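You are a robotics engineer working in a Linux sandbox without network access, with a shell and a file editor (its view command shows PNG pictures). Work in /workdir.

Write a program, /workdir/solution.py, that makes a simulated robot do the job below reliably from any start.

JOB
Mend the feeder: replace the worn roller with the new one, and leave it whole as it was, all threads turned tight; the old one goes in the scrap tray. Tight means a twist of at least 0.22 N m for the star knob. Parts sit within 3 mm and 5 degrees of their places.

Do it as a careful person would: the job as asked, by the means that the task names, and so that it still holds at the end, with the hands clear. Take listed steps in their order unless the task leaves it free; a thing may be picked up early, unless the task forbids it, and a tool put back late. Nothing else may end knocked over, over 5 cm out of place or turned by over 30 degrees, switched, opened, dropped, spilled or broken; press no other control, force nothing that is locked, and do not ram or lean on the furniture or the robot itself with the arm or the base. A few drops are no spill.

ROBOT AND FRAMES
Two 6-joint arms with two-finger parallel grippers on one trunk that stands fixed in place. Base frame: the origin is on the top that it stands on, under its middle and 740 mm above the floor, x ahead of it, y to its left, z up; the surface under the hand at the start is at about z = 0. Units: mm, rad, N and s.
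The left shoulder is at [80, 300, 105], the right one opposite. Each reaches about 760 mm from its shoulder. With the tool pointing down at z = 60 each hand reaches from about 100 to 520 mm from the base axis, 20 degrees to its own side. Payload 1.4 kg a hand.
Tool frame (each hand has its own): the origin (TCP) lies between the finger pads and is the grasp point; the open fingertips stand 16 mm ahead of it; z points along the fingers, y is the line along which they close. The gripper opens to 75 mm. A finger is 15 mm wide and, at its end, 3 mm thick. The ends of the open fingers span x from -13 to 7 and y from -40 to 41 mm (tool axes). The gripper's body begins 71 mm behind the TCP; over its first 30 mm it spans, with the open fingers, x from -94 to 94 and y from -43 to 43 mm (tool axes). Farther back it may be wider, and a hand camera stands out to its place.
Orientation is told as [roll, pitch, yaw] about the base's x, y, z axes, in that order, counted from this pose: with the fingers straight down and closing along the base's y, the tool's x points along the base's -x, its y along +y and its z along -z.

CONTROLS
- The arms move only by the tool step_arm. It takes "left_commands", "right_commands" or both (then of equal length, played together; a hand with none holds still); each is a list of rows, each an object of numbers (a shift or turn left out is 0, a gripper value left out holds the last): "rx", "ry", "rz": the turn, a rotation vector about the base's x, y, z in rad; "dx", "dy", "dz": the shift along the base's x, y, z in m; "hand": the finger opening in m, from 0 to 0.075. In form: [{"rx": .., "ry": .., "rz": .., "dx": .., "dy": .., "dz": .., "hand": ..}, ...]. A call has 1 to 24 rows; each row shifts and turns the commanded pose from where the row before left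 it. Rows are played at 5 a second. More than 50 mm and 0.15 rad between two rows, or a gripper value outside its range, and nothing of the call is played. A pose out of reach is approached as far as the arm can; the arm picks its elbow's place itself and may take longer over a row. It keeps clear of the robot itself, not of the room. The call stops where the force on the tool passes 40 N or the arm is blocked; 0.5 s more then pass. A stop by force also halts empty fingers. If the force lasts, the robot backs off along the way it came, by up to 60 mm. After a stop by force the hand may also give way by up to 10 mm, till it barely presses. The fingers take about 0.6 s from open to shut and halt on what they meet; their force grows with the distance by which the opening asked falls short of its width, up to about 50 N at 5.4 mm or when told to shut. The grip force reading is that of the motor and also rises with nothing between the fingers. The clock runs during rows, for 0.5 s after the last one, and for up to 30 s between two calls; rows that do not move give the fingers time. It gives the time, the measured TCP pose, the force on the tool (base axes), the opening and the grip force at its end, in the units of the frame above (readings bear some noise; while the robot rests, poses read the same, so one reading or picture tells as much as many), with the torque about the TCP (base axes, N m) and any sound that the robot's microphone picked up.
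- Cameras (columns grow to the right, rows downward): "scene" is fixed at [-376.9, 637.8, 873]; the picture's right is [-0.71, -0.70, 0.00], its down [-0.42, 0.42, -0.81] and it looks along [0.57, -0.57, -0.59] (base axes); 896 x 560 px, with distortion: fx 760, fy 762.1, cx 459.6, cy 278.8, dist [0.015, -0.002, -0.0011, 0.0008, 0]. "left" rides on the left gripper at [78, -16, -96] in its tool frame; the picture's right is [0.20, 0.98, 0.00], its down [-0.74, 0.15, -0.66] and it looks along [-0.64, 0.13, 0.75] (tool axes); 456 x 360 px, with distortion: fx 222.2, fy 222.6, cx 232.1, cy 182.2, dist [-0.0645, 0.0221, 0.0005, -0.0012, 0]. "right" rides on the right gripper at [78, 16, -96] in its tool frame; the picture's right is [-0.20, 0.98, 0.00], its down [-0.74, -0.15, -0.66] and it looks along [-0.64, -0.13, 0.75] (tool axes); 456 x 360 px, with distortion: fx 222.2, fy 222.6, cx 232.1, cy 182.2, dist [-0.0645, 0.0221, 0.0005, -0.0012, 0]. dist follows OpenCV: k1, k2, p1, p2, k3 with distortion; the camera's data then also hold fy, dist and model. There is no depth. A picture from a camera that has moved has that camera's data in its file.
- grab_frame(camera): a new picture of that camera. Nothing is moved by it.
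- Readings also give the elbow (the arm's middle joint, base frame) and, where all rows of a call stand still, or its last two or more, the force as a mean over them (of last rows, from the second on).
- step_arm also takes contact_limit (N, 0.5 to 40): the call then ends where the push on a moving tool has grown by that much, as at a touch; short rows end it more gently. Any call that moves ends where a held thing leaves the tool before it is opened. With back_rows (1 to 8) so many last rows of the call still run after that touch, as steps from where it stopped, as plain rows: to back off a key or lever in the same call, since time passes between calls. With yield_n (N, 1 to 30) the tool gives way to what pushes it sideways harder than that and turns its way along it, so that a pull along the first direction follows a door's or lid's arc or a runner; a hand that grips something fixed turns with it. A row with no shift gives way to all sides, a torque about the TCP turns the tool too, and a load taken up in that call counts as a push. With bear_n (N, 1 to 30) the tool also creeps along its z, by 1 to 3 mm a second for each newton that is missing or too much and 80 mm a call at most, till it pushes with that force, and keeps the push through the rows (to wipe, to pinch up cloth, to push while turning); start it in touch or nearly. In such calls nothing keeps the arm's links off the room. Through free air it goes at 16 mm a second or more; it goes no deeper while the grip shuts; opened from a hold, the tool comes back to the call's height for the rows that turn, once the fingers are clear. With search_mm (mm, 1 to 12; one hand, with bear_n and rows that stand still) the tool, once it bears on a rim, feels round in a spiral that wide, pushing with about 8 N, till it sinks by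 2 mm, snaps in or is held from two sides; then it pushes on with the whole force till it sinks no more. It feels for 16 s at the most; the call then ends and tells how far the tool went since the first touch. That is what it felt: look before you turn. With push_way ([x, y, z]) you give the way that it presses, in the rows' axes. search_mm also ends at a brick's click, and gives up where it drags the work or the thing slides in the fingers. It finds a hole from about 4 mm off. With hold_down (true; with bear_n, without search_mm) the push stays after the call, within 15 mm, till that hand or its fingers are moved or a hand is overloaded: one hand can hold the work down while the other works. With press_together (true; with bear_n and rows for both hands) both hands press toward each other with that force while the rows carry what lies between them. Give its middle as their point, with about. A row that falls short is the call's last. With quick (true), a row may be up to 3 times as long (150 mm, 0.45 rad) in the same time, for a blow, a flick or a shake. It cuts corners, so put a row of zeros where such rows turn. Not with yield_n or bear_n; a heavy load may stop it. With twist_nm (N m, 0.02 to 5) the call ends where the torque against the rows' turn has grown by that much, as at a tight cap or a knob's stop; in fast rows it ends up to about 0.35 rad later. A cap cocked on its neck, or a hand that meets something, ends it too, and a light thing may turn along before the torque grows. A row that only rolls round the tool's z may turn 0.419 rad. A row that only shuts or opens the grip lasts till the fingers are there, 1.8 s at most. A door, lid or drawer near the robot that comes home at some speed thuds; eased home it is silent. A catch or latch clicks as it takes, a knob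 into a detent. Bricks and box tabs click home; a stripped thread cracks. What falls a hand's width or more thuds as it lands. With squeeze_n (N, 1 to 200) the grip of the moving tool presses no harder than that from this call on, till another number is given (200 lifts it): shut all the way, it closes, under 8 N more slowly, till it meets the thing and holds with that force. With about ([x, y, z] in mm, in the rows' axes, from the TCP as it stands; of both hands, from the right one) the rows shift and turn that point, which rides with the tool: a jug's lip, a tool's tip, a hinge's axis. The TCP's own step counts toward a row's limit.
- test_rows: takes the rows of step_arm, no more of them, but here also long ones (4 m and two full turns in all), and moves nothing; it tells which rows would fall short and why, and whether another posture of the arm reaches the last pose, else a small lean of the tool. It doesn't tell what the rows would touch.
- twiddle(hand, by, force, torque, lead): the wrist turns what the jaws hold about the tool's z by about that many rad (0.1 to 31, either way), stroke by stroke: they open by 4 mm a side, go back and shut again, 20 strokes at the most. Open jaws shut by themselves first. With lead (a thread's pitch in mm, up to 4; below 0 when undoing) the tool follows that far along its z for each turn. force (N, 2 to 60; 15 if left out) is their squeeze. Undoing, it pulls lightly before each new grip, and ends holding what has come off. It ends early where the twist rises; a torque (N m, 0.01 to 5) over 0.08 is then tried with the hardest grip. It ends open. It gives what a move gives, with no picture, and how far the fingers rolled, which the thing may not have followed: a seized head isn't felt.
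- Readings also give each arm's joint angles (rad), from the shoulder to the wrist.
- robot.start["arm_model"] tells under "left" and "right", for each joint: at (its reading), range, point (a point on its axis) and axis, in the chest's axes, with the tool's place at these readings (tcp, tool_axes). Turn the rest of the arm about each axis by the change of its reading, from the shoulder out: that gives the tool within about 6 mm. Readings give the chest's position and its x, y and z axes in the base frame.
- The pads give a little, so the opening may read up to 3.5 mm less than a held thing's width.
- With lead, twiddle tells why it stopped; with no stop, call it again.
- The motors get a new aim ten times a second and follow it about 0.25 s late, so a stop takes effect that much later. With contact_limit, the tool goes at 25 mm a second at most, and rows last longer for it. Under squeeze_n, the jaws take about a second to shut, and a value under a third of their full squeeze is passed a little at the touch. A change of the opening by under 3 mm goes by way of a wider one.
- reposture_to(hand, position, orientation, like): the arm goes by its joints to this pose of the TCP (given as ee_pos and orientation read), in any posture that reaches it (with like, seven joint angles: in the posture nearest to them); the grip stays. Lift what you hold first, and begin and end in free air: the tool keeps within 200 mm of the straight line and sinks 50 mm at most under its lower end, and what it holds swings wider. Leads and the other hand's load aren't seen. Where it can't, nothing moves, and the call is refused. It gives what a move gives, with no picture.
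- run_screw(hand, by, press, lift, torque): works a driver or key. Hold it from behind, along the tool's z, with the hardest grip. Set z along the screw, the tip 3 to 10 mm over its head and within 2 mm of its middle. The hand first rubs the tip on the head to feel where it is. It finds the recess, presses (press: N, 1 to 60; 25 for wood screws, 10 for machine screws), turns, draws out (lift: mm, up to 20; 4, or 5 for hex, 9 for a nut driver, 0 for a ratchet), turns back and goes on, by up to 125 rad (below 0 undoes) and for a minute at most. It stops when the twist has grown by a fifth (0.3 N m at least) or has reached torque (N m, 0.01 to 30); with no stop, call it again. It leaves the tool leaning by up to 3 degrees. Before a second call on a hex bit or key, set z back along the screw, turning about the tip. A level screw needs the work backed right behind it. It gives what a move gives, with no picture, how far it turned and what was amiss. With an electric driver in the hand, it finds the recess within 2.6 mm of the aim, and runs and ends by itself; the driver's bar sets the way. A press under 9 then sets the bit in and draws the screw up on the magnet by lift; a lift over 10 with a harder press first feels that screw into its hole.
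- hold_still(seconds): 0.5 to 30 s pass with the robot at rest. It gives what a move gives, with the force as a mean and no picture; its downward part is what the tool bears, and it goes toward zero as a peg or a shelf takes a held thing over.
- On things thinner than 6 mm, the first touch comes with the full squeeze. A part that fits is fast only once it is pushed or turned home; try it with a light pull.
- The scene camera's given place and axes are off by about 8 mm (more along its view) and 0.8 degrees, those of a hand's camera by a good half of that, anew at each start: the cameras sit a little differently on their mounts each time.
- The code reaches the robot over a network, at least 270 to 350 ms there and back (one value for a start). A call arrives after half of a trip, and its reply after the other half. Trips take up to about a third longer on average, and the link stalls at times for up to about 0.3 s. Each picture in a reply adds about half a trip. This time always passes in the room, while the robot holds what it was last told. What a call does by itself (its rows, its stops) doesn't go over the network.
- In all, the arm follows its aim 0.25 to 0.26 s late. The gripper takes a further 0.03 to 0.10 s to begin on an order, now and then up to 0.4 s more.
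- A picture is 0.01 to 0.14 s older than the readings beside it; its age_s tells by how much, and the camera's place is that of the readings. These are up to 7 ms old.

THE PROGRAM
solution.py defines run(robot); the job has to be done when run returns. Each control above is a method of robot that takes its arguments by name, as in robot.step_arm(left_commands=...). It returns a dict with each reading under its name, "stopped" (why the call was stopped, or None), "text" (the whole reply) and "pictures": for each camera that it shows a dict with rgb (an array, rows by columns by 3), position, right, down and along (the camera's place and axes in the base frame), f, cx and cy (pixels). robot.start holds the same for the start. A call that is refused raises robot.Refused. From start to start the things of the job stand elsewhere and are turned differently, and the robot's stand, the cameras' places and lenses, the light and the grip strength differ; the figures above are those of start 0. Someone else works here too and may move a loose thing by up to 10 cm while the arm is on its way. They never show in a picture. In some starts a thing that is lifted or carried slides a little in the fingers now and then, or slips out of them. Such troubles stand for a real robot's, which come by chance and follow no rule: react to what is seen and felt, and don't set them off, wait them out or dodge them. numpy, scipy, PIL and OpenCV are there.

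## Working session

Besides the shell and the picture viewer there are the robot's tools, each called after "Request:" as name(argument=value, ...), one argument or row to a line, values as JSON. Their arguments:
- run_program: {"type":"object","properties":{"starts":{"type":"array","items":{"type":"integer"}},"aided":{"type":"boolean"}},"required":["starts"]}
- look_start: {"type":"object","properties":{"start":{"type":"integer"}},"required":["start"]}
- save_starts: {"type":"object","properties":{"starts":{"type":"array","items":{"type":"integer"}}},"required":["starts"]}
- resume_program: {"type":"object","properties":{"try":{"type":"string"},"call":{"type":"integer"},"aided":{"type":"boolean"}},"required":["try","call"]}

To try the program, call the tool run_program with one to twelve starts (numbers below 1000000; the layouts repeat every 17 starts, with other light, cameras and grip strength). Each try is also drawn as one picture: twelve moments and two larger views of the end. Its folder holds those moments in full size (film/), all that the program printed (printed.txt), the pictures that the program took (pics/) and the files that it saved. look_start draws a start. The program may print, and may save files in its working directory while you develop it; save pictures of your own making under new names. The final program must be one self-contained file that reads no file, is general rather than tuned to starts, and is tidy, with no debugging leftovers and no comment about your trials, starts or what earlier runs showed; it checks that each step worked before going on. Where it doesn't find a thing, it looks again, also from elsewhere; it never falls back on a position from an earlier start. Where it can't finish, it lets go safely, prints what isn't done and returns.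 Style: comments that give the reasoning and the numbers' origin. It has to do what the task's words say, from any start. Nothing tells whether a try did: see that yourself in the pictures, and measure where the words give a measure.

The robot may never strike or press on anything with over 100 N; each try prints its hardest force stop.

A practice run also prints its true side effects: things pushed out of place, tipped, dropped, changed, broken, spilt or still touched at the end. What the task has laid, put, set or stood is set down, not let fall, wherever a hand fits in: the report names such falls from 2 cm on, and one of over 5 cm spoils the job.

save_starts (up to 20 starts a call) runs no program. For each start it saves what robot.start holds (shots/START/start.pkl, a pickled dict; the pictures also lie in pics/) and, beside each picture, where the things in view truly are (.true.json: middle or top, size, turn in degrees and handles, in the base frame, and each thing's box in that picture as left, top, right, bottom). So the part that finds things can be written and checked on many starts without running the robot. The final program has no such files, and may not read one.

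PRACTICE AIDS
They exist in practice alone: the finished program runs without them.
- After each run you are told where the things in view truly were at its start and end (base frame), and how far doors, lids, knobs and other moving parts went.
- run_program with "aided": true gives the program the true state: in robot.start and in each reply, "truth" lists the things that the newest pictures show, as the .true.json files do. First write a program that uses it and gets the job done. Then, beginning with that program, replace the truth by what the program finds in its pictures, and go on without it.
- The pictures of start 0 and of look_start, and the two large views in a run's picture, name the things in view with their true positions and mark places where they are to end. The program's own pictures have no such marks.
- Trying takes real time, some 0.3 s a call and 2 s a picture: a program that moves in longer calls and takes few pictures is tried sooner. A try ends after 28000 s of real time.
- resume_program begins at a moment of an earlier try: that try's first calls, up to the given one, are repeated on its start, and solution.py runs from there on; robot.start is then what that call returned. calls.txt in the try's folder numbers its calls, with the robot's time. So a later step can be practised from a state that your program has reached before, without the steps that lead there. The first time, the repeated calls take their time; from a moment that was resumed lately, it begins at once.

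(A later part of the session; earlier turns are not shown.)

```bash
cd /workdir; cat dev/parts/40_fit.py dev/parts/45_find.py
```

```text
# ---------------------------------------------------------------- fitting shapes to pictures

def cast(view, items, pixels):
    """For each pixel the distance to what it sees, and that solid's number in the list of
    (item, solid) pairs that is returned with them; -1 stands for the bench."""
    rays = unit(view.rays(pixels)) @ view.T[:3, :3].T
    origin = view.T[:3, 3]
    depth = np.where(rays[:, 2] < 0, -origin[2] / np.minimum(rays[:, 2], -1e-6), 1e6)
    seen, pairs = np.full(len(pixels), -1), []
    for item in items:
        local_origin, local_rays = apply(inv(item.T), origin), rays @ item.T[:3, :3]
        for solid in item.solids:
            distance = solid.hit(local_origin, local_rays)
            nearer = distance < depth
            depth[nearer], seen[nearer] = distance[nearer], len(pairs)
            pairs.append((item, solid))
    return depth, seen, pairs


def outline(view, item, solid, step):
    """Points (base frame) along a solid's silhouette, with their pixels and outward normals."""
    local = apply(inv(view.T) @ item.T, solid.points)
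    if local[:, 2].min() < 5:
        return None
    flat = local[:, :2] / local[:, 2:]
    a = cv2.convexHull(flat.astype(np.float32), returnPoints=False)[:, 0]
    b = np.roll(a, -1)
    lengths = np.linalg.norm(flat[b] - flat[a], axis=1) * view.K[0, 0] + 1e-9
    ends = np.r_[0, np.cumsum(lengths)]
    count = int(np.clip(ends[-1] / step, 10, 600))
    along = (np.arange(count) + 0.5) * ends[-1] / count
    k = np.searchsorted(ends, along) - 1
    a, b, share = a[k], b[k], (along - ends[k]) / lengths[k]
    share = share * local[a, 2] / (share * local[a, 2] + (1 - share) * local[b, 2])   # undoes the perspective
    run = solid.points[b] - solid.points[a]
    points = apply(item.T, solid.points[a] + share[:, None] * run)
    pixels = view.project(points)
    tangent = unit(view.project(points + 0.1 * unit(run) @ item.T[:3, :3].T) - pixels)
    keep = view.inside(pixels, 4)
    return points[keep], pixels[keep], np.column_stack([tangent[:, 1], -tangent[:, 0]])[keep]


def contrast(inner, outer):
    """The change of colour to expect from one material to another. Brightness counts only at
    black and white things: on the others it is mostly shading."""
    low, high, a, b = np.array(MATERIALS[outer][:4]) - np.array(MATERIALS[inner][:4])
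    telling = {inner, outer} & {"black", "white"} and not {inner, outer} & {"blue", "worn", "brass", "red"}
    return np.array([0.35 * np.clip((low + high) / 2, -1, 1) if telling else 0.0, a, b])


def visible_edges(view, targets, items, step):
    """The stretches of the targets' outlines that nothing hides and that part two colours."""
    found = [(item, solid, outline(view, item, solid, step)) for item in targets for solid in item.solids]
    found = [entry for entry in found if entry[2] is not None and len(entry[2][0])]
    if not found:
        return None
    points, pixels, normals = (np.vstack([entry[2][k] for entry in found]) for k in range(3))
    depth, seen, pairs = cast(view, items, np.vstack([pixels + k * normals for k in (-0.8, 0.8, 3.0)]))
    depth, seen = depth.reshape(3, -1), seen.reshape(3, -1)
    own = np.concatenate([[pairs.index((item, solid))] * len(line[0]) for item, solid, line in found])
    names = list(MATERIALS)
    kind = np.array([names.index(solid.material) for _, solid in pairs] + [names.index("bench")])
    of_hand = np.array([item.name == "robot" for item, _ in pairs] + [False])
    table = np.array([[contrast(inner, outer) for outer in names] for inner in names])
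    change = table[kind[own], kind[seen[1]]]
    keep = ((seen[0] == own) & (depth[1] > depth[0] - 6) & (kind[seen[1]] == kind[seen[2]]) & ~of_hand[seen[2]]
            & (np.linalg.norm(change, axis=1) > 0.13))
    return (points[keep], pixels[keep], normals[keep], change[keep], own[keep]) if keep.sum() >= 6 else None


def find_edges(view, pixels, normals, change, reach):
    """How far out along each normal the expected edge lies (px), and whether there is one."""
    steps = np.arange(-reach - 2, reach + 2.01, 0.5)
    lines = pixels[:, None] + steps[None, :, None] * normals[:, None]
    side = np.column_stack([-normals[:, 1], normals[:, 0]])[:, None]
    both = np.dstack([view.rgb.astype(np.float32)]), view.colour
    rgb, colour = ((sample(image, lines - side) + sample(image, lines) + sample(image, lines + side)) / 3
                   for image in both)
    slope = rgb[:, 4:-2] - rgb[:, 2:-4]
    grey = slope.mean(2)
    slope = np.sqrt(grey ** 2 + 3 * ((slope - grey[..., None]) ** 2).sum(2))   # hue counts more than shading
    across = (colour[:, 7:-1] + colour[:, 8:] - colour[:, 1:-7] - colour[:, :-8]) * [0.175, 0.5, 0.5]
    agree = np.clip((across * change[:, None]).sum(2) / (change ** 2).sum(1)[:, None], 0, 0.8)
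    before, here, after, steps = slope[:, :-2], slope[:, 1:-1], slope[:, 2:], steps[4:-4]
    score = agree * np.sqrt(np.minimum(here, 40)) * np.exp(-0.5 * (steps / reach) ** 2)
    score[(here < before) | (here < after) | (here < 3) | (agree < 0.25)] = 0
    best = np.arange(len(pixels)), score.argmax(1)
    bend = np.minimum(before[best] - 2 * here[best] + after[best], -1e-6)
    return steps[best[1]] + 0.25 * (before[best] - after[best]) / bend, score[best] > 0


def twist_pose(twist, pivot):
    """The motion that shifts by twist[:3] and turns by twist[3:] about the pivot."""
    R = rot(twist[3:])
    return pose(R, pivot + twist[:3] - R @ pivot)


def twist_of(motion, pivot):
    return np.r_[apply(motion, pivot) - pivot, rotvec(motion[:3, :3])]


class Fit:
    """What a picture tells of a pose: the share of the outline that was found in it, how many
    points that are, and the information (inverse covariance) on a twist about the pivot."""
    share, count, info = 0.0, 0, np.zeros((6, 6))


def align(view, targets, items, pivot, spread, reaches, start=None, camera=False, step=3.0):
    """Moves the targets (or, with camera, the camera and the items that ride with it) till
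    their outlines lie on the picture's edges. spread is the covariance of that motion as a twist
    about the pivot, and start the twist by which they have been moved already."""
    fit, prior = Fit(), np.linalg.inv(spread)
    done = np.eye(4) if start is None else twist_pose(start, pivot)
    for reach in reaches:
        edges = visible_edges(view, targets, items, step)
        if edges is None:
            return Fit()
        points, pixels, normals, change, own = edges
        offset, found = find_edges(view, pixels, normals, change, reach)
        rates = np.empty((len(points), 6))
        for k in range(6):
            nudge = np.eye(6)[k] * (0.05 if k < 3 else 5e-4)
            moved = view.project(apply(twist_pose(-nudge if camera else nudge, pivot), points))
            rates[:, k] = ((moved - pixels) * normals).sum(1) / nudge[k]
        # Edges are found to 0.3 px, but some ten neighbours share an error, so each counts as 1 px.
        so_far, twist = twist_of(done, pivot), np.zeros(6)
        for scale in np.geomspace(max(reach, 1.0), max(0.5, reach / 5), 6):
            weight = found / (1 + ((offset - rates @ twist) / scale) ** 2)
            info = rates.T @ (rates * weight[:, None])
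            twist = np.linalg.solve(info + prior, rates.T @ (weight * offset) - prior @ so_far)
        motion = twist_pose(twist, pivot)
        done = motion @ done
        if camera:
            view.T = motion @ view.T
        for item in items:
            if item.name in RIDING if camera else item in targets:
                item.T = motion @ item.T
        good = found & (np.abs(offset - rates @ twist) < 1.0)
        fit.share, fit.count, fit.info = good.mean(), int(good.sum()), info
        fit.edges = pixels + offset[:, None] * normals, good, own
    return fit


def likeness_map(view, material, hidden, cell):
    """How much each cell of the picture speaks for (over 0) or against a material."""
    value = likeness(view.colour, material).astype(np.float32)
    value = cv2.resize(value, (view.width // cell, view.height // cell), interpolation=cv2.INTER_AREA)
    return np.where(hidden, 0, np.minimum(value, 0.6) - 0.2).astype(np.float32)


def cells(view, cell, border=0):
    rows, columns = view.height // cell + 2 * border, view.width // cell + 2 * border
    grid = np.stack(np.meshgrid(np.arange(columns), np.arange(rows)), -1)
    return ((grid - border + 0.5) * cell - 0.5).reshape(-1, 2), (rows, columns)


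def rough_turn(view, targets, items, span, cell=4):
    """The turn of a hand's camera (base axes), within span px, that best lays the targets' colours
    on the picture's. From afar a wrong place of the camera looks the same as a turn."""
    border = int(np.ceil(span / cell))
    pixels, shape = cells(view, cell)
    _, seen, _ = cast(view, [item for item in items if item.name in RIDING], pixels)
    hidden = (seen >= 0).reshape(shape)
    pixels, shape = cells(view, cell, border)
    _, seen, pairs = cast(view, [item for item in items if item.name not in RIDING], pixels)
    worth = {"blue": 2.0, "green": 1.0, "black": 1.5, "alu": 0.7, "white": 1.5, "worn": 2.0}
    layers = {m: np.array([item in targets and solid.material == m for item, solid in pairs] + [False])[seen]
              .reshape(shape) * np.float32(w) for m, w in worth.items()}
    around = cv2.dilate((sum(layers.values()) > 0).astype(np.uint8), np.ones((7, 7), np.uint8))
    layers["bench"] = (around * (seen < 0).reshape(shape)).astype(np.float32) * 0.7
    maps = {m: likeness_map(view, m, hidden, cell) for m in layers}
    centre = (view.K[:2, 2] + 0.5) / cell - 0.5 + border
    best = (-np.inf, None)
    for roll in np.radians([0, -3, 3, -6, 6]):
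        warp = cv2.getRotationMatrix2D(tuple(centre), np.degrees(roll), 1.0)
        score = sum(cv2.matchTemplate(cv2.warpAffine(layers[m], warp, shape[::-1]), maps[m], cv2.TM_CCORR)
                    for m in layers)
        _, top, _, at = cv2.minMaxLoc(score)
        if top > best[0]:
            best = top, (np.array(at) - border) * cell, roll, warp
    # The turn that carries the layers' pixels to where they were found, fitted over those pixels.
    _, shift, roll, warp = best
    was = pixels[(around > 0).ravel()][::7]
    if len(was) < 3:
        return np.zeros(3)
    now = ((((was + 0.5) / cell - 0.5 + border) @ warp[:, :2].T + warp[:, 2]) - border + 0.5) * cell - 0.5 - shift
    turn = Rotation.align_vectors(unit(view.rays(was)), unit(view.rays(now)))[0].as_rotvec()
    return view.T[:3, :3] @ turn


def fit_mount(shots, mount, mirrored):
    """The camera's pose in the tool frame, from the fingers' outlines in pictures at known openings.
    The given mount is some 5 mm off, which would go straight into every grip."""
    flip = np.array([1, -1 if mirrored else 1, 1])

    def lines(width):
        points, runs, sides = [], [], []
        for side, line in FINGER_LINES.items():
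            for k, count in enumerate((12, 7, 2, 4, 14)[:5 if width > 60 else 3]):
                share = (np.arange(count) + 0.5) / count * (0.8 if k == 4 else 0.86) + (0 if k == 4 else 0.07)
                points.append(line[k] + [0, side * width / 2, 0] + share[:, None] * (line[k + 1] - line[k]))
                runs += [unit(line[k + 1] - line[k])] * count
                sides += [-side * flip[1]] * count
        return np.vstack(points) * flip, np.array(runs) * flip, np.array(sides)

    prior = np.diag([1 / 4.0 ** 2] * 3 + [1 / 0.004 ** 2] * 3)
    total, share = np.zeros(6), 0.0
    for reach in (22, 16, 10, 6, 4, 3, 2):
        rates, offsets = [], []
        for view, width in shots:
            points, runs, sides = lines(width)
            at = lambda twist: view.pixels(apply(inv(twist_pose(twist, mount[:3, 3]) @ mount), points))
            pixels = at(total)
            tangent = unit(view.pixels(apply(inv(twist_pose(total, mount[:3, 3]) @ mount), points + 0.1 * runs)) - pixels)
            normals = np.column_stack([tangent[:, 1], -tangent[:, 0]]) * sides[:, None]
            offset, found = find_edges(view, pixels, normals, np.tile([0.3, 0.03, -0.03], (len(points), 1)), reach)
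            nudges = np.diag([0.05] * 3 + [5e-4] * 3)
            rates.append(np.column_stack([((at(total + n) - pixels) * normals).sum(1) / n.sum() for n in nudges])[found])
            offsets.append(offset[found])
        rates, offsets, twist = np.vstack(rates), np.concatenate(offsets), np.zeros(6)
        for scale in np.geomspace(reach, max(0.4, reach / 5), 6):
            weight = 2 / (1 + ((offsets - rates @ twist) / scale) ** 2)
            twist = np.linalg.solve(rates.T @ (rates * weight[:, None]) + prior,
                                    rates.T @ (weight * offsets) - prior @ total)
        total = total + twist
        share = (np.abs(offsets - rates @ twist) < 1).sum() / sum(len(lines(width)[0]) for _, width in shots)
    return twist_pose(total, mount[:3, 3]) @ mount, share


# ---------------------------------------------------------------- finding things by colour and shape

def suits(colour, material):
    """From 0 to 1; full where a colour is within one and a half spreads of the material's."""
    value = np.minimum(likeness(colour, material) / 0.3, 1).astype(np.float32)
    return np.maximum(value, suits(colour, "shade")) if material == "bench" else value


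def materials_seen(view, items, pixels):
    """For each pixel the material that it should show, and how far away. The robot has many colours."""
    depth, seen, pairs = cast(view, items, pixels.reshape(-1, 2))
    names = ["robot" if item.name in RIDING else solid.material for item, solid in pairs] + ["bench"]
    return np.array(names)[seen].reshape(pixels.shape[:-1]), depth.reshape(pixels.shape[:-1])


def widen(mask, by):
    return cv2.dilate(mask.astype(np.uint8), cv2.getStructuringElement(cv2.MORPH_ELLIPSE, (2 * by + 1,) * 2)) > 0


def accounted_for(colour, known, slack):
    """Where a known thing, give or take some cells, explains the colour."""
    result = widen(known == "robot", slack)
    for material in set(known.flat) - {"robot", "bench"}:
        result |= widen(known == material, slack) & (suits(colour, material) > 0.5)
    return result


def patches(view, kind, others, levels):
    """Places on the levels where the picture shows a patch of the kind's colour that is about large
    enough, and that none of the known things accounts for. For each level, the likeliest come first."""
    pixels, shape = cells(view, 2)
    coarse, coarse_shape = cells(view, 6)
    known = materials_seen(view, others, coarse.reshape(coarse_shape + (2,)))[0]
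    known = known[np.ix_(*(np.minimum(np.arange(n) // 3, most - 1) for n, most in zip(shape, coarse_shape)))]
    colour = sample(view.colour, pixels).reshape(shape + (3,))
    mask = (suits(colour, kind.material) > 0.5) & ~accounted_for(colour, known, 3)
    for level in levels:
        places = view.on_level(pixels, level + kind.middle[2]).reshape(shape + (3,))
        near = mask & (np.abs(places[..., 0] - 280) < 380) & (np.abs(places[..., 1]) < 800)
        count, labels = cv2.connectedComponents(cv2.morphologyEx(near.astype(np.uint8), cv2.MORPH_OPEN, np.ones((2, 2))))
        area = (2 * np.linalg.norm(places - view.T[:3, 3], axis=2) / view.K[0, 0]) ** 2
        sums = [np.bincount(labels.ravel(), (area * value).ravel(), count)[1:] for value in (1, *places.transpose(2, 0, 1))]
        share = sums[0] / np.prod(np.sort(kind.size)[1:])
        for k in [k for k in np.argsort(np.abs(np.log(share))) if 0.06 < share[k] < 6][:5]:
            yield np.array([sums[1][k] / sums[0][k], sums[2][k] / sums[0][k], level])


class Patch:
    """The picture laid flat around a place, at a kind's mid height, to be compared with its shape."""

    def __init__(self, view, kind, others, place, span):
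        self.view, self.kind, self.place = view, kind, place
        self.cell = np.clip(kind.size.max() / 28, 1.2, 4.5)
        centre = place + kind.middle
        slant = np.linalg.norm((view.T[:3, 3] - centre)[:2]) / max(view.T[2, 3] - centre[2], 1)
        half = int((np.hypot(*kind.size[:2]) / 2 + kind.size[2] * min(slant, 2) * 0.7) / self.cell) + 6
        self.free = int(span / self.cell)
        self.window = np.s_[self.free:self.free + 2 * half + 1, self.free:self.free + 2 * half + 1]
        steps = np.arange(-half - self.free, half + self.free + 1) * self.cell
        points = centre + np.dstack([*np.meshgrid(steps, steps), np.zeros((len(steps),) * 2)])
        self.pixels = view.project(points)
        known, self.depth = materials_seen(view, others, self.pixels)
        self.covered = self.depth < np.linalg.norm(points - view.T[:3, 3], axis=2) - kind.size[2] / 2
        colour = sample(view.colour, self.pixels)
        self.suits = {m: suits(colour, m) for m in {solid.material for solid in kind.solids}}
        own = self.suits[kind.material]
        self.suits["bench"] = np.where(known == "bench", suits(colour, "bench"), 1 - own)
        # What would look the same without the thing tells nothing.
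        self.telling = view.inside(self.pixels) & ~widen(known == "robot", 2) & ~(accounted_for(colour, known, 2) & (own > 0.5))

    def layers(self, T):
        """Where each material shows with the thing at T ("bench" is a rim around it), and how far away."""
        seen, depth = materials_seen(self.view, [Item("", self.kind.solids, T)], self.pixels[self.window])
        layers = {m: seen == m for m in self.suits}
        layers["bench"] = widen(seen != "bench", 5) & ~widen(seen != "bench", 1)
        return layers, depth

    def slide(self, lying):
        """Slides the shape over the picture; gives the best score and the pose there."""
        weight = self.telling & ~self.covered
        score = sum(cv2.matchTemplate((self.suits[m] - 0.45) * weight, layer.astype(np.float32), cv2.TM_CCORR)
                    for m, layer in self.layers(shifted(lying, self.place))[0].items())
        _, top, _, at = cv2.minMaxLoc(score)
        return top, shifted(lying, self.place + np.r_[np.subtract(at, self.free) * self.cell, 0])


def judge(view, kind, T, others):
    """For a thing that should be at T: the share of it in sight, and how much of that, and of a rim
    around it, has the right colour."""
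    patch = Patch(view, kind, others, np.r_[apply(T, kind.middle)[:2], apply(T, kind.skin)[:, 2].min()], 0)
    layers, depth = patch.layers(T)
    right = sum(patch.suits[m] * layer for m, layer in layers.items())
    rim = layers.pop("bench") & patch.telling
    whole = np.any(list(layers.values()), axis=0)
    inside = whole & patch.telling & (depth < patch.depth + 1)
    if not inside.any() or not rim.any():
        return 0.0, 0.0
    return inside.sum() / whole.sum(), right[inside].mean() * right[rim].mean()


def refine(view, item, others, reaches=(6, 4, 3, 2), shift=5.0, rise=1.0, turn=0.15, tilt=0.002):
    """Fits a thing at rest to the picture's edges; the keywords tell how far off it may be."""
    spread = np.diag(np.array([shift, shift, rise, tilt, tilt, turn]) ** 2)
    pivot = apply(item.T, corners(item.solids)).mean(0)
    return align(view, [item], others + [item], pivot, spread, reaches, step=2.0)


def guesses(view, kind, others, place, least):
    """For each way of lying, the pose near a place that suits the picture best, if it suits it at all."""
    size = kind.size.max()
    patch = Patch(view, kind, others, place, 0.6 * size)
    for rest in kind.rests:
        # With this step of turn the ends are 6 mm off at the most.
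        _, T = max(map(patch.slide, kind.lying(rest, np.clip(24 / size, 0.12, 0.3))), key=lambda found: found[0])
        sight, match = judge(view, kind, T, others)
        if sight > 0.25 and match > least:
            yield T


def feeder_in(view, levels):
    """The feeder's pose in a picture, or None. A camera that looks at a flat angle, and is tilted by a
    degree, puts the bench 25 mm too high or low and the feeder 80 mm off. So the feeder's height is left
    free, and its size tells the distance. Half of it may be hidden; a false match has a tenth of the edges."""
    best = (100, None)
    for place in patches(view, FEEDER, view.robot, levels):
        for T in guesses(view, FEEDER, view.robot, place, 0.1):
            item = Item("", FEEDER.solids, T)
            fit = refine(view, item, view.robot, (10, 8, 6, 4, 3, 2, 2), shift=40, rise=15, tilt=0.01)
            if fit.share > 0.3 and fit.count > best[0]:
                best = fit.count, item.T
            if fit.share > 0.55 and fit.count > 150:
                return item.T
    return best[1]
```

```bash
cd /workdir; cat dev/parts/50_arm.py dev/parts/60_bench.py
```

```text
# ---------------------------------------------------------------- one arm

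class Trouble(Exception):
    """A step that did not work."""


class Arm:
    """Moves one arm in true coordinates. Its readings are off by degrees, mostly through offsets in
    the wrist's joints; a Kalman filter learns these from pictures of the feeder."""

    # Spread of the filter's unknowns: joints 1 and 4 to 6 (rad), shift (mm) and tilt (rad) of the
    # arm's foot, shift and turn of the tool, sag of joints 2 to 4, and a rest that holds only nearby.
    SPREAD = np.array([0.015, 0.035, 0.03, 0.055] + [16, 16, 1.5] + [0.012] * 2 + [0.8] * 3 + [0.004] * 3
                      + [0.005] * 3 + [0.8] * 3 + [0.004] * 3)

    # How far each joint's friction lets it trail the command (rad), measured on small moves.
    PLAY = np.array([2.5, 8.5, 7.5, 3.3, 3, 3.3]) / 1000

    def __init__(self, link, side):
        self.link, self.side = link, side
        start = link.reading
        self.chain = Chain(start["arm_model"][side], np.array(start["chest position"]))
        self.foot = self.chain.points[0] * [1, 1, 0]
        self.mount = inv(self.read()) @ View(start["pictures"][side]).given
        self.start_rates = self.chain.rates(self.chain.rest)[:3, 3:]
        self.errors, self.doubt = np.zeros(len(self.SPREAD)), np.diag(self.SPREAD ** 2)
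        self.last_fix = self.read()
        # Where the tool should read, each joint's lead on that, and where the rows so far have put the command.
        self.aim, self.slack, self.command = self.read(), np.zeros(6), self.read()
        self.spare, self.fell_short = 0.012, False      # the way (rad) that the command leaves to each joint
        self.held, self.closed_to = None, None
        self.in_hand = self.taken_as = self.settled_as = None      # its pose in the tool: now, at first, since it last slid
        self.calibrated = False

    def get(self, name):
        return self.link.reading[f"{self.side}_{name}"]

    def read(self):
        return pose(Rotation.from_euler("xyz", self.get("orientation")).as_matrix() @ TOOL_DOWN, self.get("ee_pos"))

    def joints(self):
        return np.array(self.get("joint angles"))[self.chain.used]

    def width(self):
        return self.get("width")

    # -- from readings to the truth and back

    def nearness(self, T):
        shift, turn = gap(self.last_fix, T)
        return np.exp(-(np.linalg.norm(shift) + 100 * np.linalg.norm(turn)) / 80)

    def error_rates(self, q, nearness):
        """How each unknown shifts and turns the tool (a twist about the TCP) at joint angles q."""
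        T, points, axes = self.chain.forward(q)
        J, tcp, none = self.chain.jacobian(T, points, axes), T[:3, 3], np.zeros((3, 3))
        wrist = J[:, 3:] - np.vstack([self.start_rates, none])     # the TCP reads right in the start pose
        tilt = np.vstack([np.cross(np.eye(3)[:2], tcp - points[0]).T, np.eye(3)[:, :2]])
        masses = [(points[1] + points[2]) / 2, (points[2] + points[3]) / 2, (points[5] + tcp) / 2]
        sag = [J[:, k] * sum(np.cross(m - points[k], -UP) @ axes[k] for m in masses[k - 1:]) / 400 for k in (1, 2, 3)]
        return np.column_stack([J[:, 0], wrist, np.eye(6)[:, :3], tilt, np.vstack([T[:3, :3], none]),
                                np.vstack([none, T[:3, :3]]), *sag, np.eye(6) * nearness])

    def true(self):
        return self.as_true(self.read(), self.joints())

    def as_read(self, T):
        """What the arm will read when the tool is truly at T."""
        guess, q = T, None
        for _ in range(2):
            q = self.chain.solve(guess, q)
            twist = self.error_rates(self.joints() if q is None else q, self.nearness(guess)) @ self.errors
            guess = pose(rot(-twist[3:]) @ T[:3, :3], T[:3, 3] - twist[:3])
        return guess

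    def as_true(self, T, q):
        return twist_pose(self.error_rates(q, self.nearness(T)) @ self.errors, T[:3, 3]) @ T

    def settle_doubt(self):
        """Lets the nearby rest fade by the way gone since the last fix; returns the rates here."""
        keep = np.r_[np.ones(len(self.errors) - 6), np.full(6, self.nearness(self.read()))]
        self.errors = self.errors * keep
        self.doubt = self.doubt * np.outer(keep, keep) + np.diag((1 - keep ** 2) * self.SPREAD ** 2)
        self.doubt[-6:, -6:] += np.diag([0.3] * 3 + [0.001] * 3) ** 2
        self.last_fix = self.read()
        return self.error_rates(self.joints(), 1.0)

    def learn(self, rates, twist, info):
        """Takes in that a picture, with this information, moved the tool by this twist from true()."""
        before = rates @ self.doubt @ rates.T
        self.errors = self.errors + self.doubt @ rates.T @ np.linalg.solve(before, twist)
        gain = self.doubt @ rates.T @ np.linalg.solve(np.eye(6) + info @ before, info)
        self.doubt = self.doubt - gain @ rates @ self.doubt
        self.doubt = (self.doubt + self.doubt.T) / 2

    def doubt_feeder(self, T, turn):
        """Allows for a feeder that is turned from T by about this much: to the arm, that is a turn of
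        its first joint and a shift of its foot."""
        way = np.zeros(len(self.errors))
        way[0], way[4:6] = self.chain.axes[0, 2], np.cross(UP, self.foot - T[:3, 3])[:2]
        self.doubt = self.doubt + turn ** 2 * np.outer(way, way)

    def shed_error(self):
        """Drops the errors of the first joint and the foot's place, which are truly the feeder's, and
        gives the motion that this makes of all that the arm has measured."""
        error = twist_pose(np.r_[self.errors[4:6], 0, self.chain.axes[0] * self.errors[0]], self.foot)
        self.errors[[0, 4, 5]] = 0
        return inv(error)

    # -- reach

    def heading(self, place):
        return np.arctan2(place[1] - self.foot[1], place[0] - self.foot[0])

    def distance(self, place):
        return np.linalg.norm((np.asarray(place) - self.foot)[..., :2], axis=-1)

    def around(self, heading, distance, z):
        return self.foot + [distance * np.cos(heading), distance * np.sin(heading), z]

    def reaches(self, T, room=0.04, spare=0.0):
        """Whether a true pose is in reach (with a spare lean), with room left for later corrections."""
        return self.chain.room(self.chain.solve(self.leaned(self.as_read(T), spare))) > room

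    def leaned(self, T, angle, pivot=None):
        """The pose with the fingers leaned away from the arm's foot, which gains reach and height.
        It turns about the pivot (tool frame), or about the TCP."""
        axis = np.cross(unit((T[:3, 3] - self.foot) * [1, 1, 0]), UP)
        return twist_pose(np.r_[0, 0, 0, axis * angle], T[:3, 3] if pivot is None else apply(T, pivot)) @ T

    def least_lean(self, T, room=0.02, pivot=None, most=0.7):
        """The least outward lean at which a pose (as read) leaves each joint this much room, with
        the joint angles there; (inf, None) where no lean up to the most helps."""
        low, high = 0.0, np.inf
        for angle in [a for a in (0.0, 0.05, 0.15, 0.3, 0.5) if a < most] + [most]:
            q = self.chain.solve(self.leaned(T, angle, pivot))
            if self.chain.room(q) >= room:
                high = angle
                break
            low = angle
        if high > most:
            return np.inf, None
        while high - low > 0.008:
            middle = (low + high) / 2
            trial = self.chain.solve(self.leaned(T, middle, pivot), q)
            low, high, q = (low, middle, trial) if self.chain.room(trial) >= room else (middle, high, q)
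        return high, q

    # -- moving

    def play(self, rows, **options):
        """Plays rows of (shift in mm, turn, opening in mm or None)."""
        commands = []
        for shift, turn, width in rows:
            self.command = pose(rot(turn) @ self.command[:3, :3], self.command[:3, 3] + shift)
            commands.append(dict(zip(("dx", "dy", "dz", "rx", "ry", "rz"), map(float, np.r_[shift / 1000, turn]))))
            if width is not None:
                commands[-1]["hand"] = float(np.clip(width, 0, 75)) / 1000
        for first in range(0, len(commands), 24):
            reply = self.link.call("step_arm", **{f"{self.side}_commands": commands[first:first + 24]}, **options)
            self.fell_short = "out of reach" in reply["text"]
            self.spare += 0.015 * self.fell_short
            if reply["stopped"] or self.fell_short:
                self.aim, self.slack, self.command = self.read(), np.zeros(6), self.read()
                return False
        return True

    def drive(self, steps, **options):
        """Goes on from the last command through steps of (pose as read, opening), a row each where
        the row limits allow. Each joint is led by its play in the way that it moves."""
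        pivot = self.in_hand[:3, 3] if self.held else None
        longest = 3.0 if options.get("quick") else 1.0
        aim, slack, rows = self.aim, self.slack, []
        command = twist_pose(self.chain.rates(self.joints()) @ slack, aim[:3, 3]) @ aim
        # Sag and friction keep the true command up to 10 mm off that; it is the one that must stay in reach.
        lead, lead_turn = gap(command, self.command)

        def commanded(T):
            return pose(rot(lead_turn) @ T[:3, :3], T[:3, 3] + lead)

        before = self.chain.solve(commanded(aim), self.joints())
        for aim, width in steps:
            lean, q = self.least_lean(commanded(aim), self.spare, pivot)
            if q is None:
                raise Trouble(f"the {self.side} arm cannot reach {np.round(aim[:3, 3])}")
            aim = self.leaned(aim, lean, pivot)
            moved = q - (q if before is None else before)
            slack, before = np.where(np.abs(moved) > 0.0015, np.sign(moved) * self.PLAY, slack), q
            goal = twist_pose(self.chain.rates(q) @ slack, aim[:3, 3]) @ aim
            shift, turn = gap(command, goal)
            count = int(np.ceil(max(np.linalg.norm(shift) / 48, np.linalg.norm(turn) / 0.146, 1e-6) / longest))
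            rows += [(shift / count, turn / count, width)] * count
            command = goal
        self.aim, self.slack = aim, slack
        return self.play(rows, **options)

    def anchor(self):
        """In free air the tool is where it has been told to be: this takes up sag and load."""
        self.aim = self.read()

    def line(self, start, goal, pace):
        """Steps along a straight line between two poses (as read), at most pace mm each."""
        shift, turn = gap(start, goal)
        count = int(np.ceil(max(np.linalg.norm(shift) / pace, np.linalg.norm(turn) / 0.12, 1e-6)))
        return [(pose(rot(turn * k / count) @ start[:3, :3], start[:3, 3] + shift * k / count), None)
                for k in range(1, count + 1)]

    def move(self, T, pace=20.0, **options):
        """Straight to a true pose, from free air."""
        self.anchor()
        return self.press(T, pace, **options)

    def press(self, T, pace=5.0, **options):
        """The same from the last command, so that the way that a contact holds back is not added again."""
        return self.drive(self.line(self.aim, self.as_read(T), pace), **options)

    def grip(self, width, **options):
        return self.play([(np.zeros(3), np.zeros(3), width)], **options)

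    def hold(self, part, in_hand):
        self.held, self.closed_to, part.state, part.put_down = part, self.width(), "held", False
        self.in_hand = self.taken_as = self.settled_as = in_hand

    def items(self, T=None):
        """The gripper and what it holds, as they stand now or with the tool at T."""
        T = self.true() if T is None else T
        held = [Item("held", self.held.solids, T @ self.in_hand)] if self.held else []
        return gripper_items(T, self.width()) + held

    def links(self):
        """The arm from its foot to its wrist, and its camera, for what it hides or could be taken for."""
        _, joints, axes = self.chain.forward(self.joints())
        bend = unit(np.cross(axes[2], joints[3] - joints[2]))
        ends = np.vstack([self.foot, joints[1:3], joints[2] + 60 * bend * np.sign(bend[2]), joints[3:]])      # the forearm is cranked
        limbs = [Solid(np.vstack([a + BALL, b + BALL]), "black") for a, b in zip(ends, ends[1:])]
        limbs.append(Solid((self.true() @ self.mount)[:3, 3] + BALL / 2, "black"))
        return [Item("robot", limbs, np.eye(4)), Item("robot", FOOT_PLATE, pose(None, self.foot))]


class Link:
    """The robot, with its newest reading and the bench's colour in each camera."""

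    def __init__(self, robot):
        self.robot, self.reading, self.bench = robot, robot.start, {}

    def call(self, control, **arguments):
        try:
            reply = getattr(self.robot, control)(**arguments)
        except self.robot.Refused as refusal:
            raise Trouble(f"{control} was refused: {refusal}") from None
        if "left_ee_pos" in reply:
            self.reading = reply
        return reply

    def view(self, camera, picture=None):
        view = View(picture or self.call("grab_frame", camera=camera)["pictures"][camera])
        raw = log_colour(view.rgb)
        bench = bench_colour(view, raw)
        if bench is not None:
            self.bench[camera] = bench
        view.colour = (raw - self.bench.get(camera, np.array([4.8, 0.18, -0.23]))).astype(np.float32)
        return view


# ---------------------------------------------------------------- what stands where

class Part(Item):
    """A thing of the job. Its state is "seated" (on its shaft or studs), "loose" (at rest at T), "held" or
    "lost". stops are the heights of its underside at which it can stay on its shaft or studs; at the
    last one it meets them."""

    def __init__(self, name, kind, seat=None, stops=(0.0,)):
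        super().__init__(name, kind.solids, seat)
        self.kind, self.seat, self.stops, self.entry = kind, seat, stops, stops[-1]
        self.state = "lost" if seat is None else "seated"
        self.put_down = False      # whether a hand has set it down since it was last held

    def middle(self):
        return apply(self.T, self.kind.middle)

    def standing(self):
        return tilt_of(self.T) < 0.3

    def home(self):
        return self.state == "seated" and abs(self.T[2, 3] - self.seat[2, 3]) < 2.5

    def perches(self):
        """The poses in which it may have dropped back onto its shaft or studs."""
        turns = np.array([0, 1, -1]) * KNOB.period / 3 if self.kind is KNOB else [0.0]
        return [upright(np.r_[self.seat[:2, 3], z], yaw_of(self.seat) + turn)
                for z in (self.stops if self.seat is not None else ()) for turn in turns]


class Bench:
    """The known things, and maps of the bench top: where it has been seen bare, and how high things are."""

    CELL, CORNER = 3.0, np.array([-150.0, -810.0])
    GRID = np.dstack([*np.meshgrid(np.arange(300) * CELL - 150, np.arange(540) * CELL - 810), np.zeros((540, 300))])

    def __init__(self, feet):
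        # The arms' feet and the post between them, 45 mm in radius, with some room around them.
        self.robot = np.min([np.linalg.norm(self.GRID - at, axis=2) for at in feet + [np.zeros(3)]], axis=0) < 55
        self.frame, self.bar, self.rollers, self.collars, self.knobs, self.parts = None, None, [], [], [], []
        self.bare, self.once_bare = np.zeros((2,) + self.GRID.shape[:2], bool)
        self.met = []      # tool poses on the way to which the hand met something

    def set_feeder(self, T):
        """Takes the feeder to stand at T, whole."""
        self.frame = Item("feeder", FRAME, T)
        self.rollers = [Part("roller", ROLLER, T @ seat, ROLLER_STOPS) for seat in ROLLER_SEATS]
        self.collars = [Part("collar", COLLAR, T @ seat, (COLLAR_SEAT, SHAFT_TOP)) for seat in COLLAR_SEATS]
        self.bar = Part("bar", BAR, T @ BAR_SEATS[0], (BAR_SEAT, SHAFT_TOP, STUD_TOP))
        self.knobs = [Part(f"{side} knob", KNOB, T @ seat, (THREAD_TOP, STUD_TOP))
                      for side, seat in zip(("right", "left"), KNOB_SEATS)]
        self.parts = self.rollers + self.collars + [self.bar] + self.knobs

    def things(self, but=None):
        present = [part for part in self.parts if part.state in ("seated", "loose") and part is not but]
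        return present + ([self.frame] if self.frame else [])

    def landmarks(self):
        """What the cameras take their bearings from: the feeder's parts whose outline is exact."""
        return [self.frame] + [p for p in self.parts if p.state == "seated" and p.kind in (ROLLER, BAR)]

    def at(self, chart, points):
        index = np.rint((points[..., :2] - self.CORNER) / self.CELL).astype(int)
        return chart[np.clip(index[..., 1], 0, chart.shape[0] - 1), np.clip(index[..., 0], 0, chart.shape[1] - 1)]

    def note(self, view, close):
        """Marks the bench as bare where a picture shows it so. A close picture also takes the mark
        back where it shows something, 12 mm wide or more, that no known thing accounts for."""
        pixels = view.project(self.GRID)
        shown = view.inside(pixels) & ((self.GRID - view.T[:3, 3]) @ view.T[:3, 2] > 50)
        plain = np.zeros(shown.shape, np.float32)
        plain[shown] = suits(sample(view.colour, pixels[shown]), "bench")
        coarse, shape = cells(view, 6)
        covered = widen((cast(view, self.things() + view.robot, coarse)[1] >= 0).reshape(shape), 1)
        shown[shown] = sample(covered.astype(np.float32), (pixels[shown] + 0.5) / 6 - 0.5) < 0.3
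        self.bare |= shown & (cv2.medianBlur(plain, 5) > 0.4)
        self.once_bare |= self.bare
        if close:
            strange = shown & (plain < 0.03) & (np.linalg.norm(self.GRID - view.T[:3, 3], axis=2) < 300)
            self.bare &= cv2.morphologyEx(strange.astype(np.uint8), cv2.MORPH_OPEN, np.ones((4, 4))) == 0

    def behind(self):
        """The far side of the feeder, where the leaflet stands."""
        return apply(inv(self.frame.T), self.GRID)[..., 0] > 50

    def tops(self, but=None):
        """For each cell, the height of the known things."""
        top = np.zeros(self.bare.shape, np.float32)
        shapes = [apply(item.T, solid.points) for item in self.things(but) for solid in item.solids]
        for points in sorted(shapes, key=lambda points: points[:, 2].max()):
            outline_cells = cv2.convexHull(np.rint((points[:, :2] - self.CORNER) / self.CELL).astype(np.int32))
            cv2.fillConvexPoly(top, outline_cells, float(points[:, 2].max()))
        return top

    def bears(self, tops, kind, T):
        """Whether a thing could rest at T: on what is under it, and with its core sunk into nothing."""
        points, middle = apply(T, kind.skin), apply(T, kind.middle)
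        under = self.at(tops, middle + 0.6 * (points - middle))
        return abs(under.max() - points[:, 2].min()) < 3.5

    def heights(self, but=None, margin=3.0):
        """For each cell, the height to stay above."""
        top = self.tops(but)
        if self.frame:
            # Whatever hides the bench on the far side is taken to rise as steeply as a leaflet on its stand.
            unknown = self.behind() & ~self.once_bare & (top == 0)
            top = np.maximum(top, 2 * self.CELL * cv2.distanceTransform(unknown.astype(np.uint8), cv2.DIST_L2, 3) - 30)
        size = 2 * int(round(margin / self.CELL)) + 1
        return np.where(self.robot, 500, cv2.dilate(top, cv2.getStructuringElement(cv2.MORPH_ELLIPSE, (size, size))))

    def clearance(self, heights, points):
        return (points[:, 2] - self.at(heights, points)).min()

    def elbow_room(self, part):
        """For each cell, how far it is to the nearest place that is not free for the part."""
        free = self.bare & (self.heights(part, 0) == 0)
        return self.CELL * cv2.distanceTransform(free.astype(np.uint8), cv2.DIST_L2, 5)

    def fits(self, room, kind, places, yaw, gap=28.0):
        """Whether a part may stand at the places, with a gap around it for the open fingers."""
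        half = (kind.size[0] - kind.size[1]) / 2
        spine = np.linspace(-half, half, 13)[:, None] * [np.cos(yaw), np.sin(yaw), 0]
        return self.at(room, places[..., None, :] + spine).min(-1) >= kind.size[1] / 2 + gap

    def spots(self, part, arms):
        """Free places (place, yaw) for a part within easy reach of the arms, the nearest first."""
        room, places = self.elbow_room(part), self.GRID[::5, ::5][~self.behind()[::5, ::5]]
        far = np.array([arm.distance(places) for arm in arms])
        keep = (far.min(0) > 170) & (far.max(0) < 430)
        for met in self.met:
            keep &= np.linalg.norm((places - met[:3, 3])[:, :2], axis=1) > 45
        places, far = places[keep], far.max(0)[keep]
        cost = np.linalg.norm((places - part.middle())[:, :2], axis=1) + 1.5 * np.maximum(far - 330, 0)
        found = []
        for turn in np.radians([0, 30, -30, 60, -60, 90]) if part.kind is BAR else [0.0]:
            yaw = yaw_of(part.T) + turn
            fitting = np.flatnonzero(self.fits(room, part.kind, places, yaw))
            found += [(cost[k] + 100 * abs(turn), places[k], yaw) for k in fitting]
        chosen = []
        for _, place, yaw in sorted(found, key=lambda entry: entry[0]):
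            if all(np.linalg.norm(place - other) > 40 or yaw != turned_to for other, turned_to in chosen):
                chosen.append((place, yaw))
                if len(chosen) == 12:
                    break
        return chosen

    def route(self, arm, goal, width):
        """Steps that lead straight up, around the arm's foot and to a place above the goal, no higher
        than it takes to clear everything by 12 mm. A loose roller may stand anywhere, unseen."""
        start, heights = arm.true(), np.maximum(self.heights(margin=12), ROLLER.size[2])
        body = gripper_skin(max(arm.width(), width or 0))
        pivot = arm.in_hand[:3, 3] if arm.held else None
        if arm.held:
            body = np.vstack([body, apply(arm.in_hand, arm.held.kind.skin)])
        ends, tilts = [], []
        for T in (start, goal):
            heading = arm.heading(T[:3, 3])
            ends.append([heading, arm.distance(T[:3, 3]), T[2, 3], wrap(yaw_of(T) - heading)])
            tilts.append(rot(-yaw_of(T) * UP) @ T[:3, :3])
        change, tilt = np.subtract(ends[1], ends[0]), rotvec(tilts[1] @ tilts[0].T)
        way = np.hypot(change[0] * max(ends[0][1], ends[1][1]), change[1])
        count = int(max(way / 28, (abs(change[0] + change[3]) + np.linalg.norm(tilt)) / 0.135)) + 1
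        path = []
        for share in np.linspace(0, 1, count + 1):
            heading, distance, z, roll = ends[0] + share * change
            T = pose(rot((heading + roll) * UP) @ rot(share * tilt) @ tilts[0], arm.around(heading, distance, z))
            for _ in range(8):
                lean = arm.least_lean(arm.as_read(T), pivot=pivot)[0]
                if lean == np.inf:
                    return None
                lack = 12 - self.clearance(heights, apply(arm.leaned(T, lean, pivot), body))
                if lack < 2:
                    break
                # What is too high to get over is the robot itself, and that is passed farther out.
                T = shifted(T, lack * UP if lack < 150 else arm.around(heading, 12, 0) - arm.foot)
            path.append(T)
        levels = np.array([T[2, 3] for T in path])
        path = [arm.as_read(shifted(T, (levels[max(k - 1, 0):k + 2].max() - T[2, 3]) * UP)) for k, T in enumerate(path)]
        # The tool trails its command, so it waits a row at the top before it goes sideways.
        return arm.line(arm.read(), path[0], 20) + [(T, width) for T in path]
```

```bash
cd /workdir; cat dev/parts/70_scout.py
```

```text
# ---------------------------------------------------------------- moving about and looking

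class Scout:
    """Both arms and all cameras. Places count from the feeder: each camera is fitted to its outline."""

    def __init__(self, robot):
        self.link = Link(robot)
        self.arms = [Arm(self.link, side) for side in ("left", "right")]
        self.bench = Bench([arm.foot for arm in self.arms])
        self.first_views = {name: self.link.view(name, picture) for name, picture in robot.start["pictures"].items()}
        self.first_views["scene"].robot = self.own_parts()
        self.feeder_in_scene = None      # its place as the scene camera has it
        self.working = None

    # -- moving

    def travel(self, arm, goal, width=None):
        """Goes to a place above the goal. One arm works at a time; the other waits off to its side."""
        if self.working not in (None, arm):
            self.rest(self.working)
        self.working = arm
        for _ in range(3):
            steps = self.bench.route(arm, goal, width)
            if steps is None:
                raise Trouble(f"the {arm.side} hand has no clear way to {np.round(goal[:3, 3])}")
            arm.anchor()
            if arm.drive(steps):
                return
            self.check_grip(arm)
            if not arm.fell_short:
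                break
        raise Trouble(f"the {arm.side} hand was stopped on its way")

    def rest(self, arm):
        heading = np.sign(arm.foot[1])
        self.travel(arm, tool_pose(arm.around(heading, 220, 175), heading))
        self.working = None

    def gaze(self, arm, place, swing=0.0, height=175):
        """Puts the hand's camera where it sees a place in the part of its picture that the fingers leave free."""
        heading, distance = arm.heading(place), arm.distance(place)
        radius = np.clip(distance - 30 * np.cos(swing), 170, 350 + max(175 - height, 0))
        lean = np.clip(np.arctan2(distance - radius - 30, height + 65), 0, 0.6)
        self.travel(arm, arm.leaned(tool_pose(arm.around(heading, radius, height), heading + swing), lean),
                    None if arm.held else 75)

    # -- pictures

    def own_parts(self):
        return [item for arm in self.arms for item in arm.items() + arm.links()]

    def scene(self):
        view = self.link.view("scene")
        view.robot = self.own_parts()
        return self.trued(view)

    def trued(self, view):
        """Shifts the scene camera by the error with which it sees the feeder."""
        if self.feeder_in_scene is not None:
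            view.T = shifted(view.given, self.bench.frame.T[:3, 3] - self.feeder_in_scene)
        return view

    def look(self, arm, rough=False):
        """A picture from the hand, which also corrects what is known of the hand and of its load.
        view.fixed tells whether the feeder was made out in it."""
        view = self.link.view(arm.side)
        self.check_grip(arm)
        view.fixed = self.bench.frame is not None and self.take_bearings(arm, view, rough)
        view.T = arm.true() @ arm.mount
        if arm.held:
            self.fit_held(arm, view)
        view.robot = self.own_parts()
        if arm.calibrated:
            self.bench.note(view, close=True)
        return view

    def take_bearings(self, arm, view, rough):
        rates = arm.settle_doubt()
        tool, spread, landmarks = arm.true(), rates @ arm.doubt @ rates.T, self.bench.landmarks()
        pivot, start = tool[:3, 3], np.zeros(6)

        def place_camera(twist):
            view.T = twist_pose(twist, pivot) @ tool @ arm.mount
            return self.bench.things() + arm.items(view.T @ inv(arm.mount))

        for _ in range(2 if rough else 0):
            # The apparent turn is shared out between a shift and a turn by how doubtful each of them is.
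            turn = rough_turn(view, landmarks, place_camera(start), 80)
            sight = self.bench.frame.T[:3, 3] + 50 * UP - view.T[:3, 3]
            across = np.cross(sight, np.eye(3)).T / (sight @ sight)
            effect = np.hstack([across, np.eye(3) + across @ np.cross(np.eye(3), view.T[:3, 3] - pivot).T])
            start = start + spread @ effect.T @ np.linalg.solve(effect @ spread @ effect.T, turn)
        for reaches in [(10, 8, 6, 4, 3, 2, 2)] if rough else [(5, 3, 2, 2), (10, 7, 5, 3, 2, 2)]:
            fit = align(view, landmarks, place_camera(start), pivot, spread, reaches, start, camera=True)
            fixed = fit.share > 0.55 and fit.count > 30
            if fixed:
                arm.learn(rates, twist_of(view.T @ inv(tool @ arm.mount), pivot), fit.info)
            if fixed or fit.count < 10:
                break
        return fixed

    def check_grip(self, arm):
        """The jaws are told to shut, so they close on whatever leaves them."""
        part = arm.held
        if part is None:
            return
        part.T = arm.true() @ arm.in_hand
        if arm.width() < arm.closed_to - 6:
            arm.held, part.state = None, "lost"
            raise Trouble(f"the {part.name} slipped out of the fingers")

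    def fit_held(self, arm, view):
        """Finds how the part lies in the fingers. It can slide in the pads' plane and turn in it."""
        tool, part = arm.true(), arm.held
        others = self.bench.things() + gripper_items(tool, arm.width())
        axes = np.kron(np.eye(2), tool[:3, :3])

        def fitted(start, spread, reaches):
            item = Item("held", part.solids, tool @ twist_pose(start, GRIP_POINT) @ arm.settled_as)
            spread = axes @ np.diag(np.square(spread)) @ axes.T
            fit = align(view, [item], others + [item], apply(tool, GRIP_POINT), spread, reaches, step=1.5)
            return fit, inv(tool) @ item.T

        # The distance from the camera shows only in the outline's size, which glints falsify by 1 %. So
        # the part is kept near where it was, unless the picture plainly says that it has slid.
        fit, in_hand = fitted(np.zeros(6), [0.8, 0.4, 0.45, 0.002, 0.008, 0.01], (6, 4, 3, 2, 2))
        moved = np.linalg.norm(apply(in_hand, part.kind.middle) - apply(arm.settled_as, part.kind.middle))
        if fit.share < 0.6 or moved > 2.2:
            tries = [(fitted(np.array([x, 0, z, 0, turn, 0]), [3, 0.4, 3, 0.002, 0.03, 0.01], (8, 6, 4, 3, 2, 2)), turn)
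                     for x, z in ((0, 0), (-6, 0), (6, 0), (0, 6), (-6, 6), (6, 6), (0, 12)) for turn in (-0.2, 0, 0.2)]
            (slid_fit, slid), _ = max(tries, key=lambda found: found[0][0].count * (1 - abs(found[1])))
            if slid_fit.count >= (fit.count if moved > 2.2 else 1.3 * fit.count + 6) and slid_fit.share > 0.55:
                fit, in_hand, arm.settled_as = slid_fit, slid, slid
        view.held_share = fit.share
        arm.in_hand, part.T = in_hand, tool @ in_hand

    # -- getting to know the place

    def spot_feeder(self, view, levels=(0.0,)):
        T = feeder_in(view, levels)
        if T is not None:
            self.bench.set_feeder(upright(T[:3, 3] * [1, 1, 0], yaw_of(T)))
        return T

    def find_feeder(self):
        """Sends the arms to their sides and looks for the feeder: with the scene camera, else with the hands."""
        for arm in self.arms:
            arm.move(shifted(arm.true(), max(175 - arm.true()[2, 3], 0) * UP))      # the hands start lower than the knobs
            self.rest(arm)
        for view in (self.scene(), self.first_views["scene"]):
            T = self.spot_feeder(view, (0, -30, 30))
            if T is not None:
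                self.feeder_in_scene = T[:3, 3]
                return
        for arm in self.arms:
            for heading in np.radians([0, -35, -70]) * np.sign(arm.foot[1]):
                self.gaze(arm, arm.around(heading, 320, 0))
                if self.spot_feeder(self.look(arm)) is not None:
                    return
        raise Trouble("the feeder was not found")

    def calibrate(self, arm):
        """Fits the hand's camera to its fingers, then the arm's errors to the feeder, seen from three sides."""
        shots = [(self.first_views[arm.side], 75.0)]
        for swing in (0.0, 0.8, -0.8):
            for width in (30, 75):
                arm.grip(width)
                shots.append((self.link.view(arm.side), arm.width()))
            mount, share = fit_mount(shots, arm.mount, arm.side == "right")
            if share > 0.5:
                break
            self.gaze(arm, self.bench.frame.T[:3, 3], swing)      # another background for the black fingers
        arm.mount, views = mount, []
        for y, swing in ((0, 0.0), (70, 0.8), (-70, -0.8), (-70, 0.4), (70, -0.4), (0, 0.0), (0, 0.6), (0, -0.6)):
            self.gaze(arm, apply(self.bench.frame.T, [0, y, 0]), swing)
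            view = self.look(arm, rough=len(views) < 1)
            if not view.fixed and not views and not any(other.calibrated for other in self.arms):
                self.spot_feeder(view)      # it is not where it seemed to be from afar
            views += [view] if view.fixed else []
            if len(views) == 3:
                break
        if not views:
            raise Trouble(f"the {arm.side} hand's camera does not make out the feeder")
        arm.calibrated = True
        return views

    # -- the loose things

    def weigh(self, part, T, views, shift):
        """Fits a guess to the pictures. Gives how well they bear it out, and the fitted pose. A wrong
        height shows in the second picture, since the guess may no longer shift there."""
        item, scores = Item(part.name, part.solids, T), []
        for view in views:
            others = self.bench.things(part) + view.robot
            fit = refine(view, item, others, (10, 6, 4, 3, 2) if shift > 2 else (4, 3, 2), shift, 0.7)
            sight, match = judge(view, part.kind, item.T, others)
            scores.append(match * (1 + fit.share) / 2 if sight > 0.15 else 0.25)
            shift = min(shift, 1.0) if sight > 0.15 else shift
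        return np.mean(scores), item.T

    def locate(self, part, views):
        """Whether the pictures show the part, wherever it has got to; if so, notes it there. A part that
        has been seen before may have fallen: onto its shaft, the plate or the bar, or into the tray."""
        bench, kind, fresh = self.bench, part.kind, part.T is None
        levels = [0.0] if fresh or kind is TRAY else [0.0, TRAY_FLOOR, PLATE_TOP, KNOB_SEAT]
        tops, found = bench.tops(part), [] if fresh else [(*self.weigh(part, T, views, 0.7), T) for T in part.perches()]
        for view in views:
            others = bench.things(part) + view.robot
            for place in patches(view, kind, others, levels):
                if place[2] == 0 or abs(bench.at(tops, place) - place[2]) < 3.5:
                    found += [(*self.weigh(part, T, views, 5.0), None) for T in guesses(view, kind, others, place, 0.25)
                              if fresh or bench.bears(tops, kind, T)]
        # Of two that suit about as well, the one that stands and is nearer to the last place is believed.
        score, T, perch = max(found, default=(0, None, None), key=lambda guess: guess[0] - 0.03 * (tilt_of(guess[1]) > 0.3)
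                              - (0 if fresh else np.linalg.norm((guess[1] - part.T)[:2, 3]) / 3000))
        if score < 0.36:
            return False
        if perch is not None and np.isclose(perch[2, 3], part.seat[2, 3]):
            T = perch
        if kind is BAR and T[:3, 0] @ part.T[:3, 0] < 0:
            T = T @ upright((0, 0, 0), np.pi)
        part.T, part.state = T, "loose" if perch is None or kind is KNOB else "seated"
        return True

    def inspect(self, part):
        """Only close pictures from two sides tell for sure how a fallen part lies, and on what."""
        arm = min(self.arms, key=lambda arm: abs(arm.distance(part.middle()) - 300) + 100 * (arm is not self.working))
        if not arm.calibrated:
            self.calibrate(arm)
        place, views = part.middle(), []
        for swing in (0.8, -0.8):
            self.gaze(arm, place, swing, min(place[2] + 100, 175))
            views.append(self.look(arm))
        return self.locate(part, views)

    def lookouts(self, last):
        """Pictures of ever more of the bench: around the last place first, and now and then the scene's."""
        if self.working and last is not None:
            self.gaze(self.working, last)
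            yield self.look(self.working)
        last = self.bench.frame.T[:3, 3] if last is None else last
        stations = [(arm, arm.around(heading, distance, 0)) for arm in self.arms
                    for heading in np.radians([-75, -50, -25, 0, 25, 50, 75]) for distance in (210, 400)]
        stations.sort(key=lambda station: np.linalg.norm(station[1] - last) + 150 * (station[0] is not self.working))
        for count, (arm, place) in enumerate(stations):
            if count % 4 == 0:
                yield self.scene()
            if not arm.calibrated:
                self.calibrate(arm)
            self.gaze(arm, place)
            yield self.look(arm)

    def search(self, part, views=()):
        """Finds a part that is lost or has not been seen yet, in the pictures at hand or in new ones."""
        last = part.T
        for view in chain(views, self.lookouts(None if last is None else part.middle())):
            if self.locate(part, [view]) and (last is None and part.standing() or self.inspect(part)):
                return
            part.T, part.state = last, "lost"
        raise Trouble(f"the {part.name} was not found")

    def track(self, part, view):
        """Corrects a loose part's place by a close picture; if it is not about where it was, it is lost."""
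        others = self.bench.things(part) + view.robot
        trial = Item(part.name, part.solids, part.T)
        refine(view, trial, others, (10, 7, 5, 3, 2, 2))
        sight, match = judge(view, part.kind, trial.T, others)
        if sight > 0.12 and match > 0.45:
            part.T = trial.T
        elif part.put_down is None or not self.locate(part, [view]) or not part.standing():
            part.state = "lost"
        return part.T is trial.T
```

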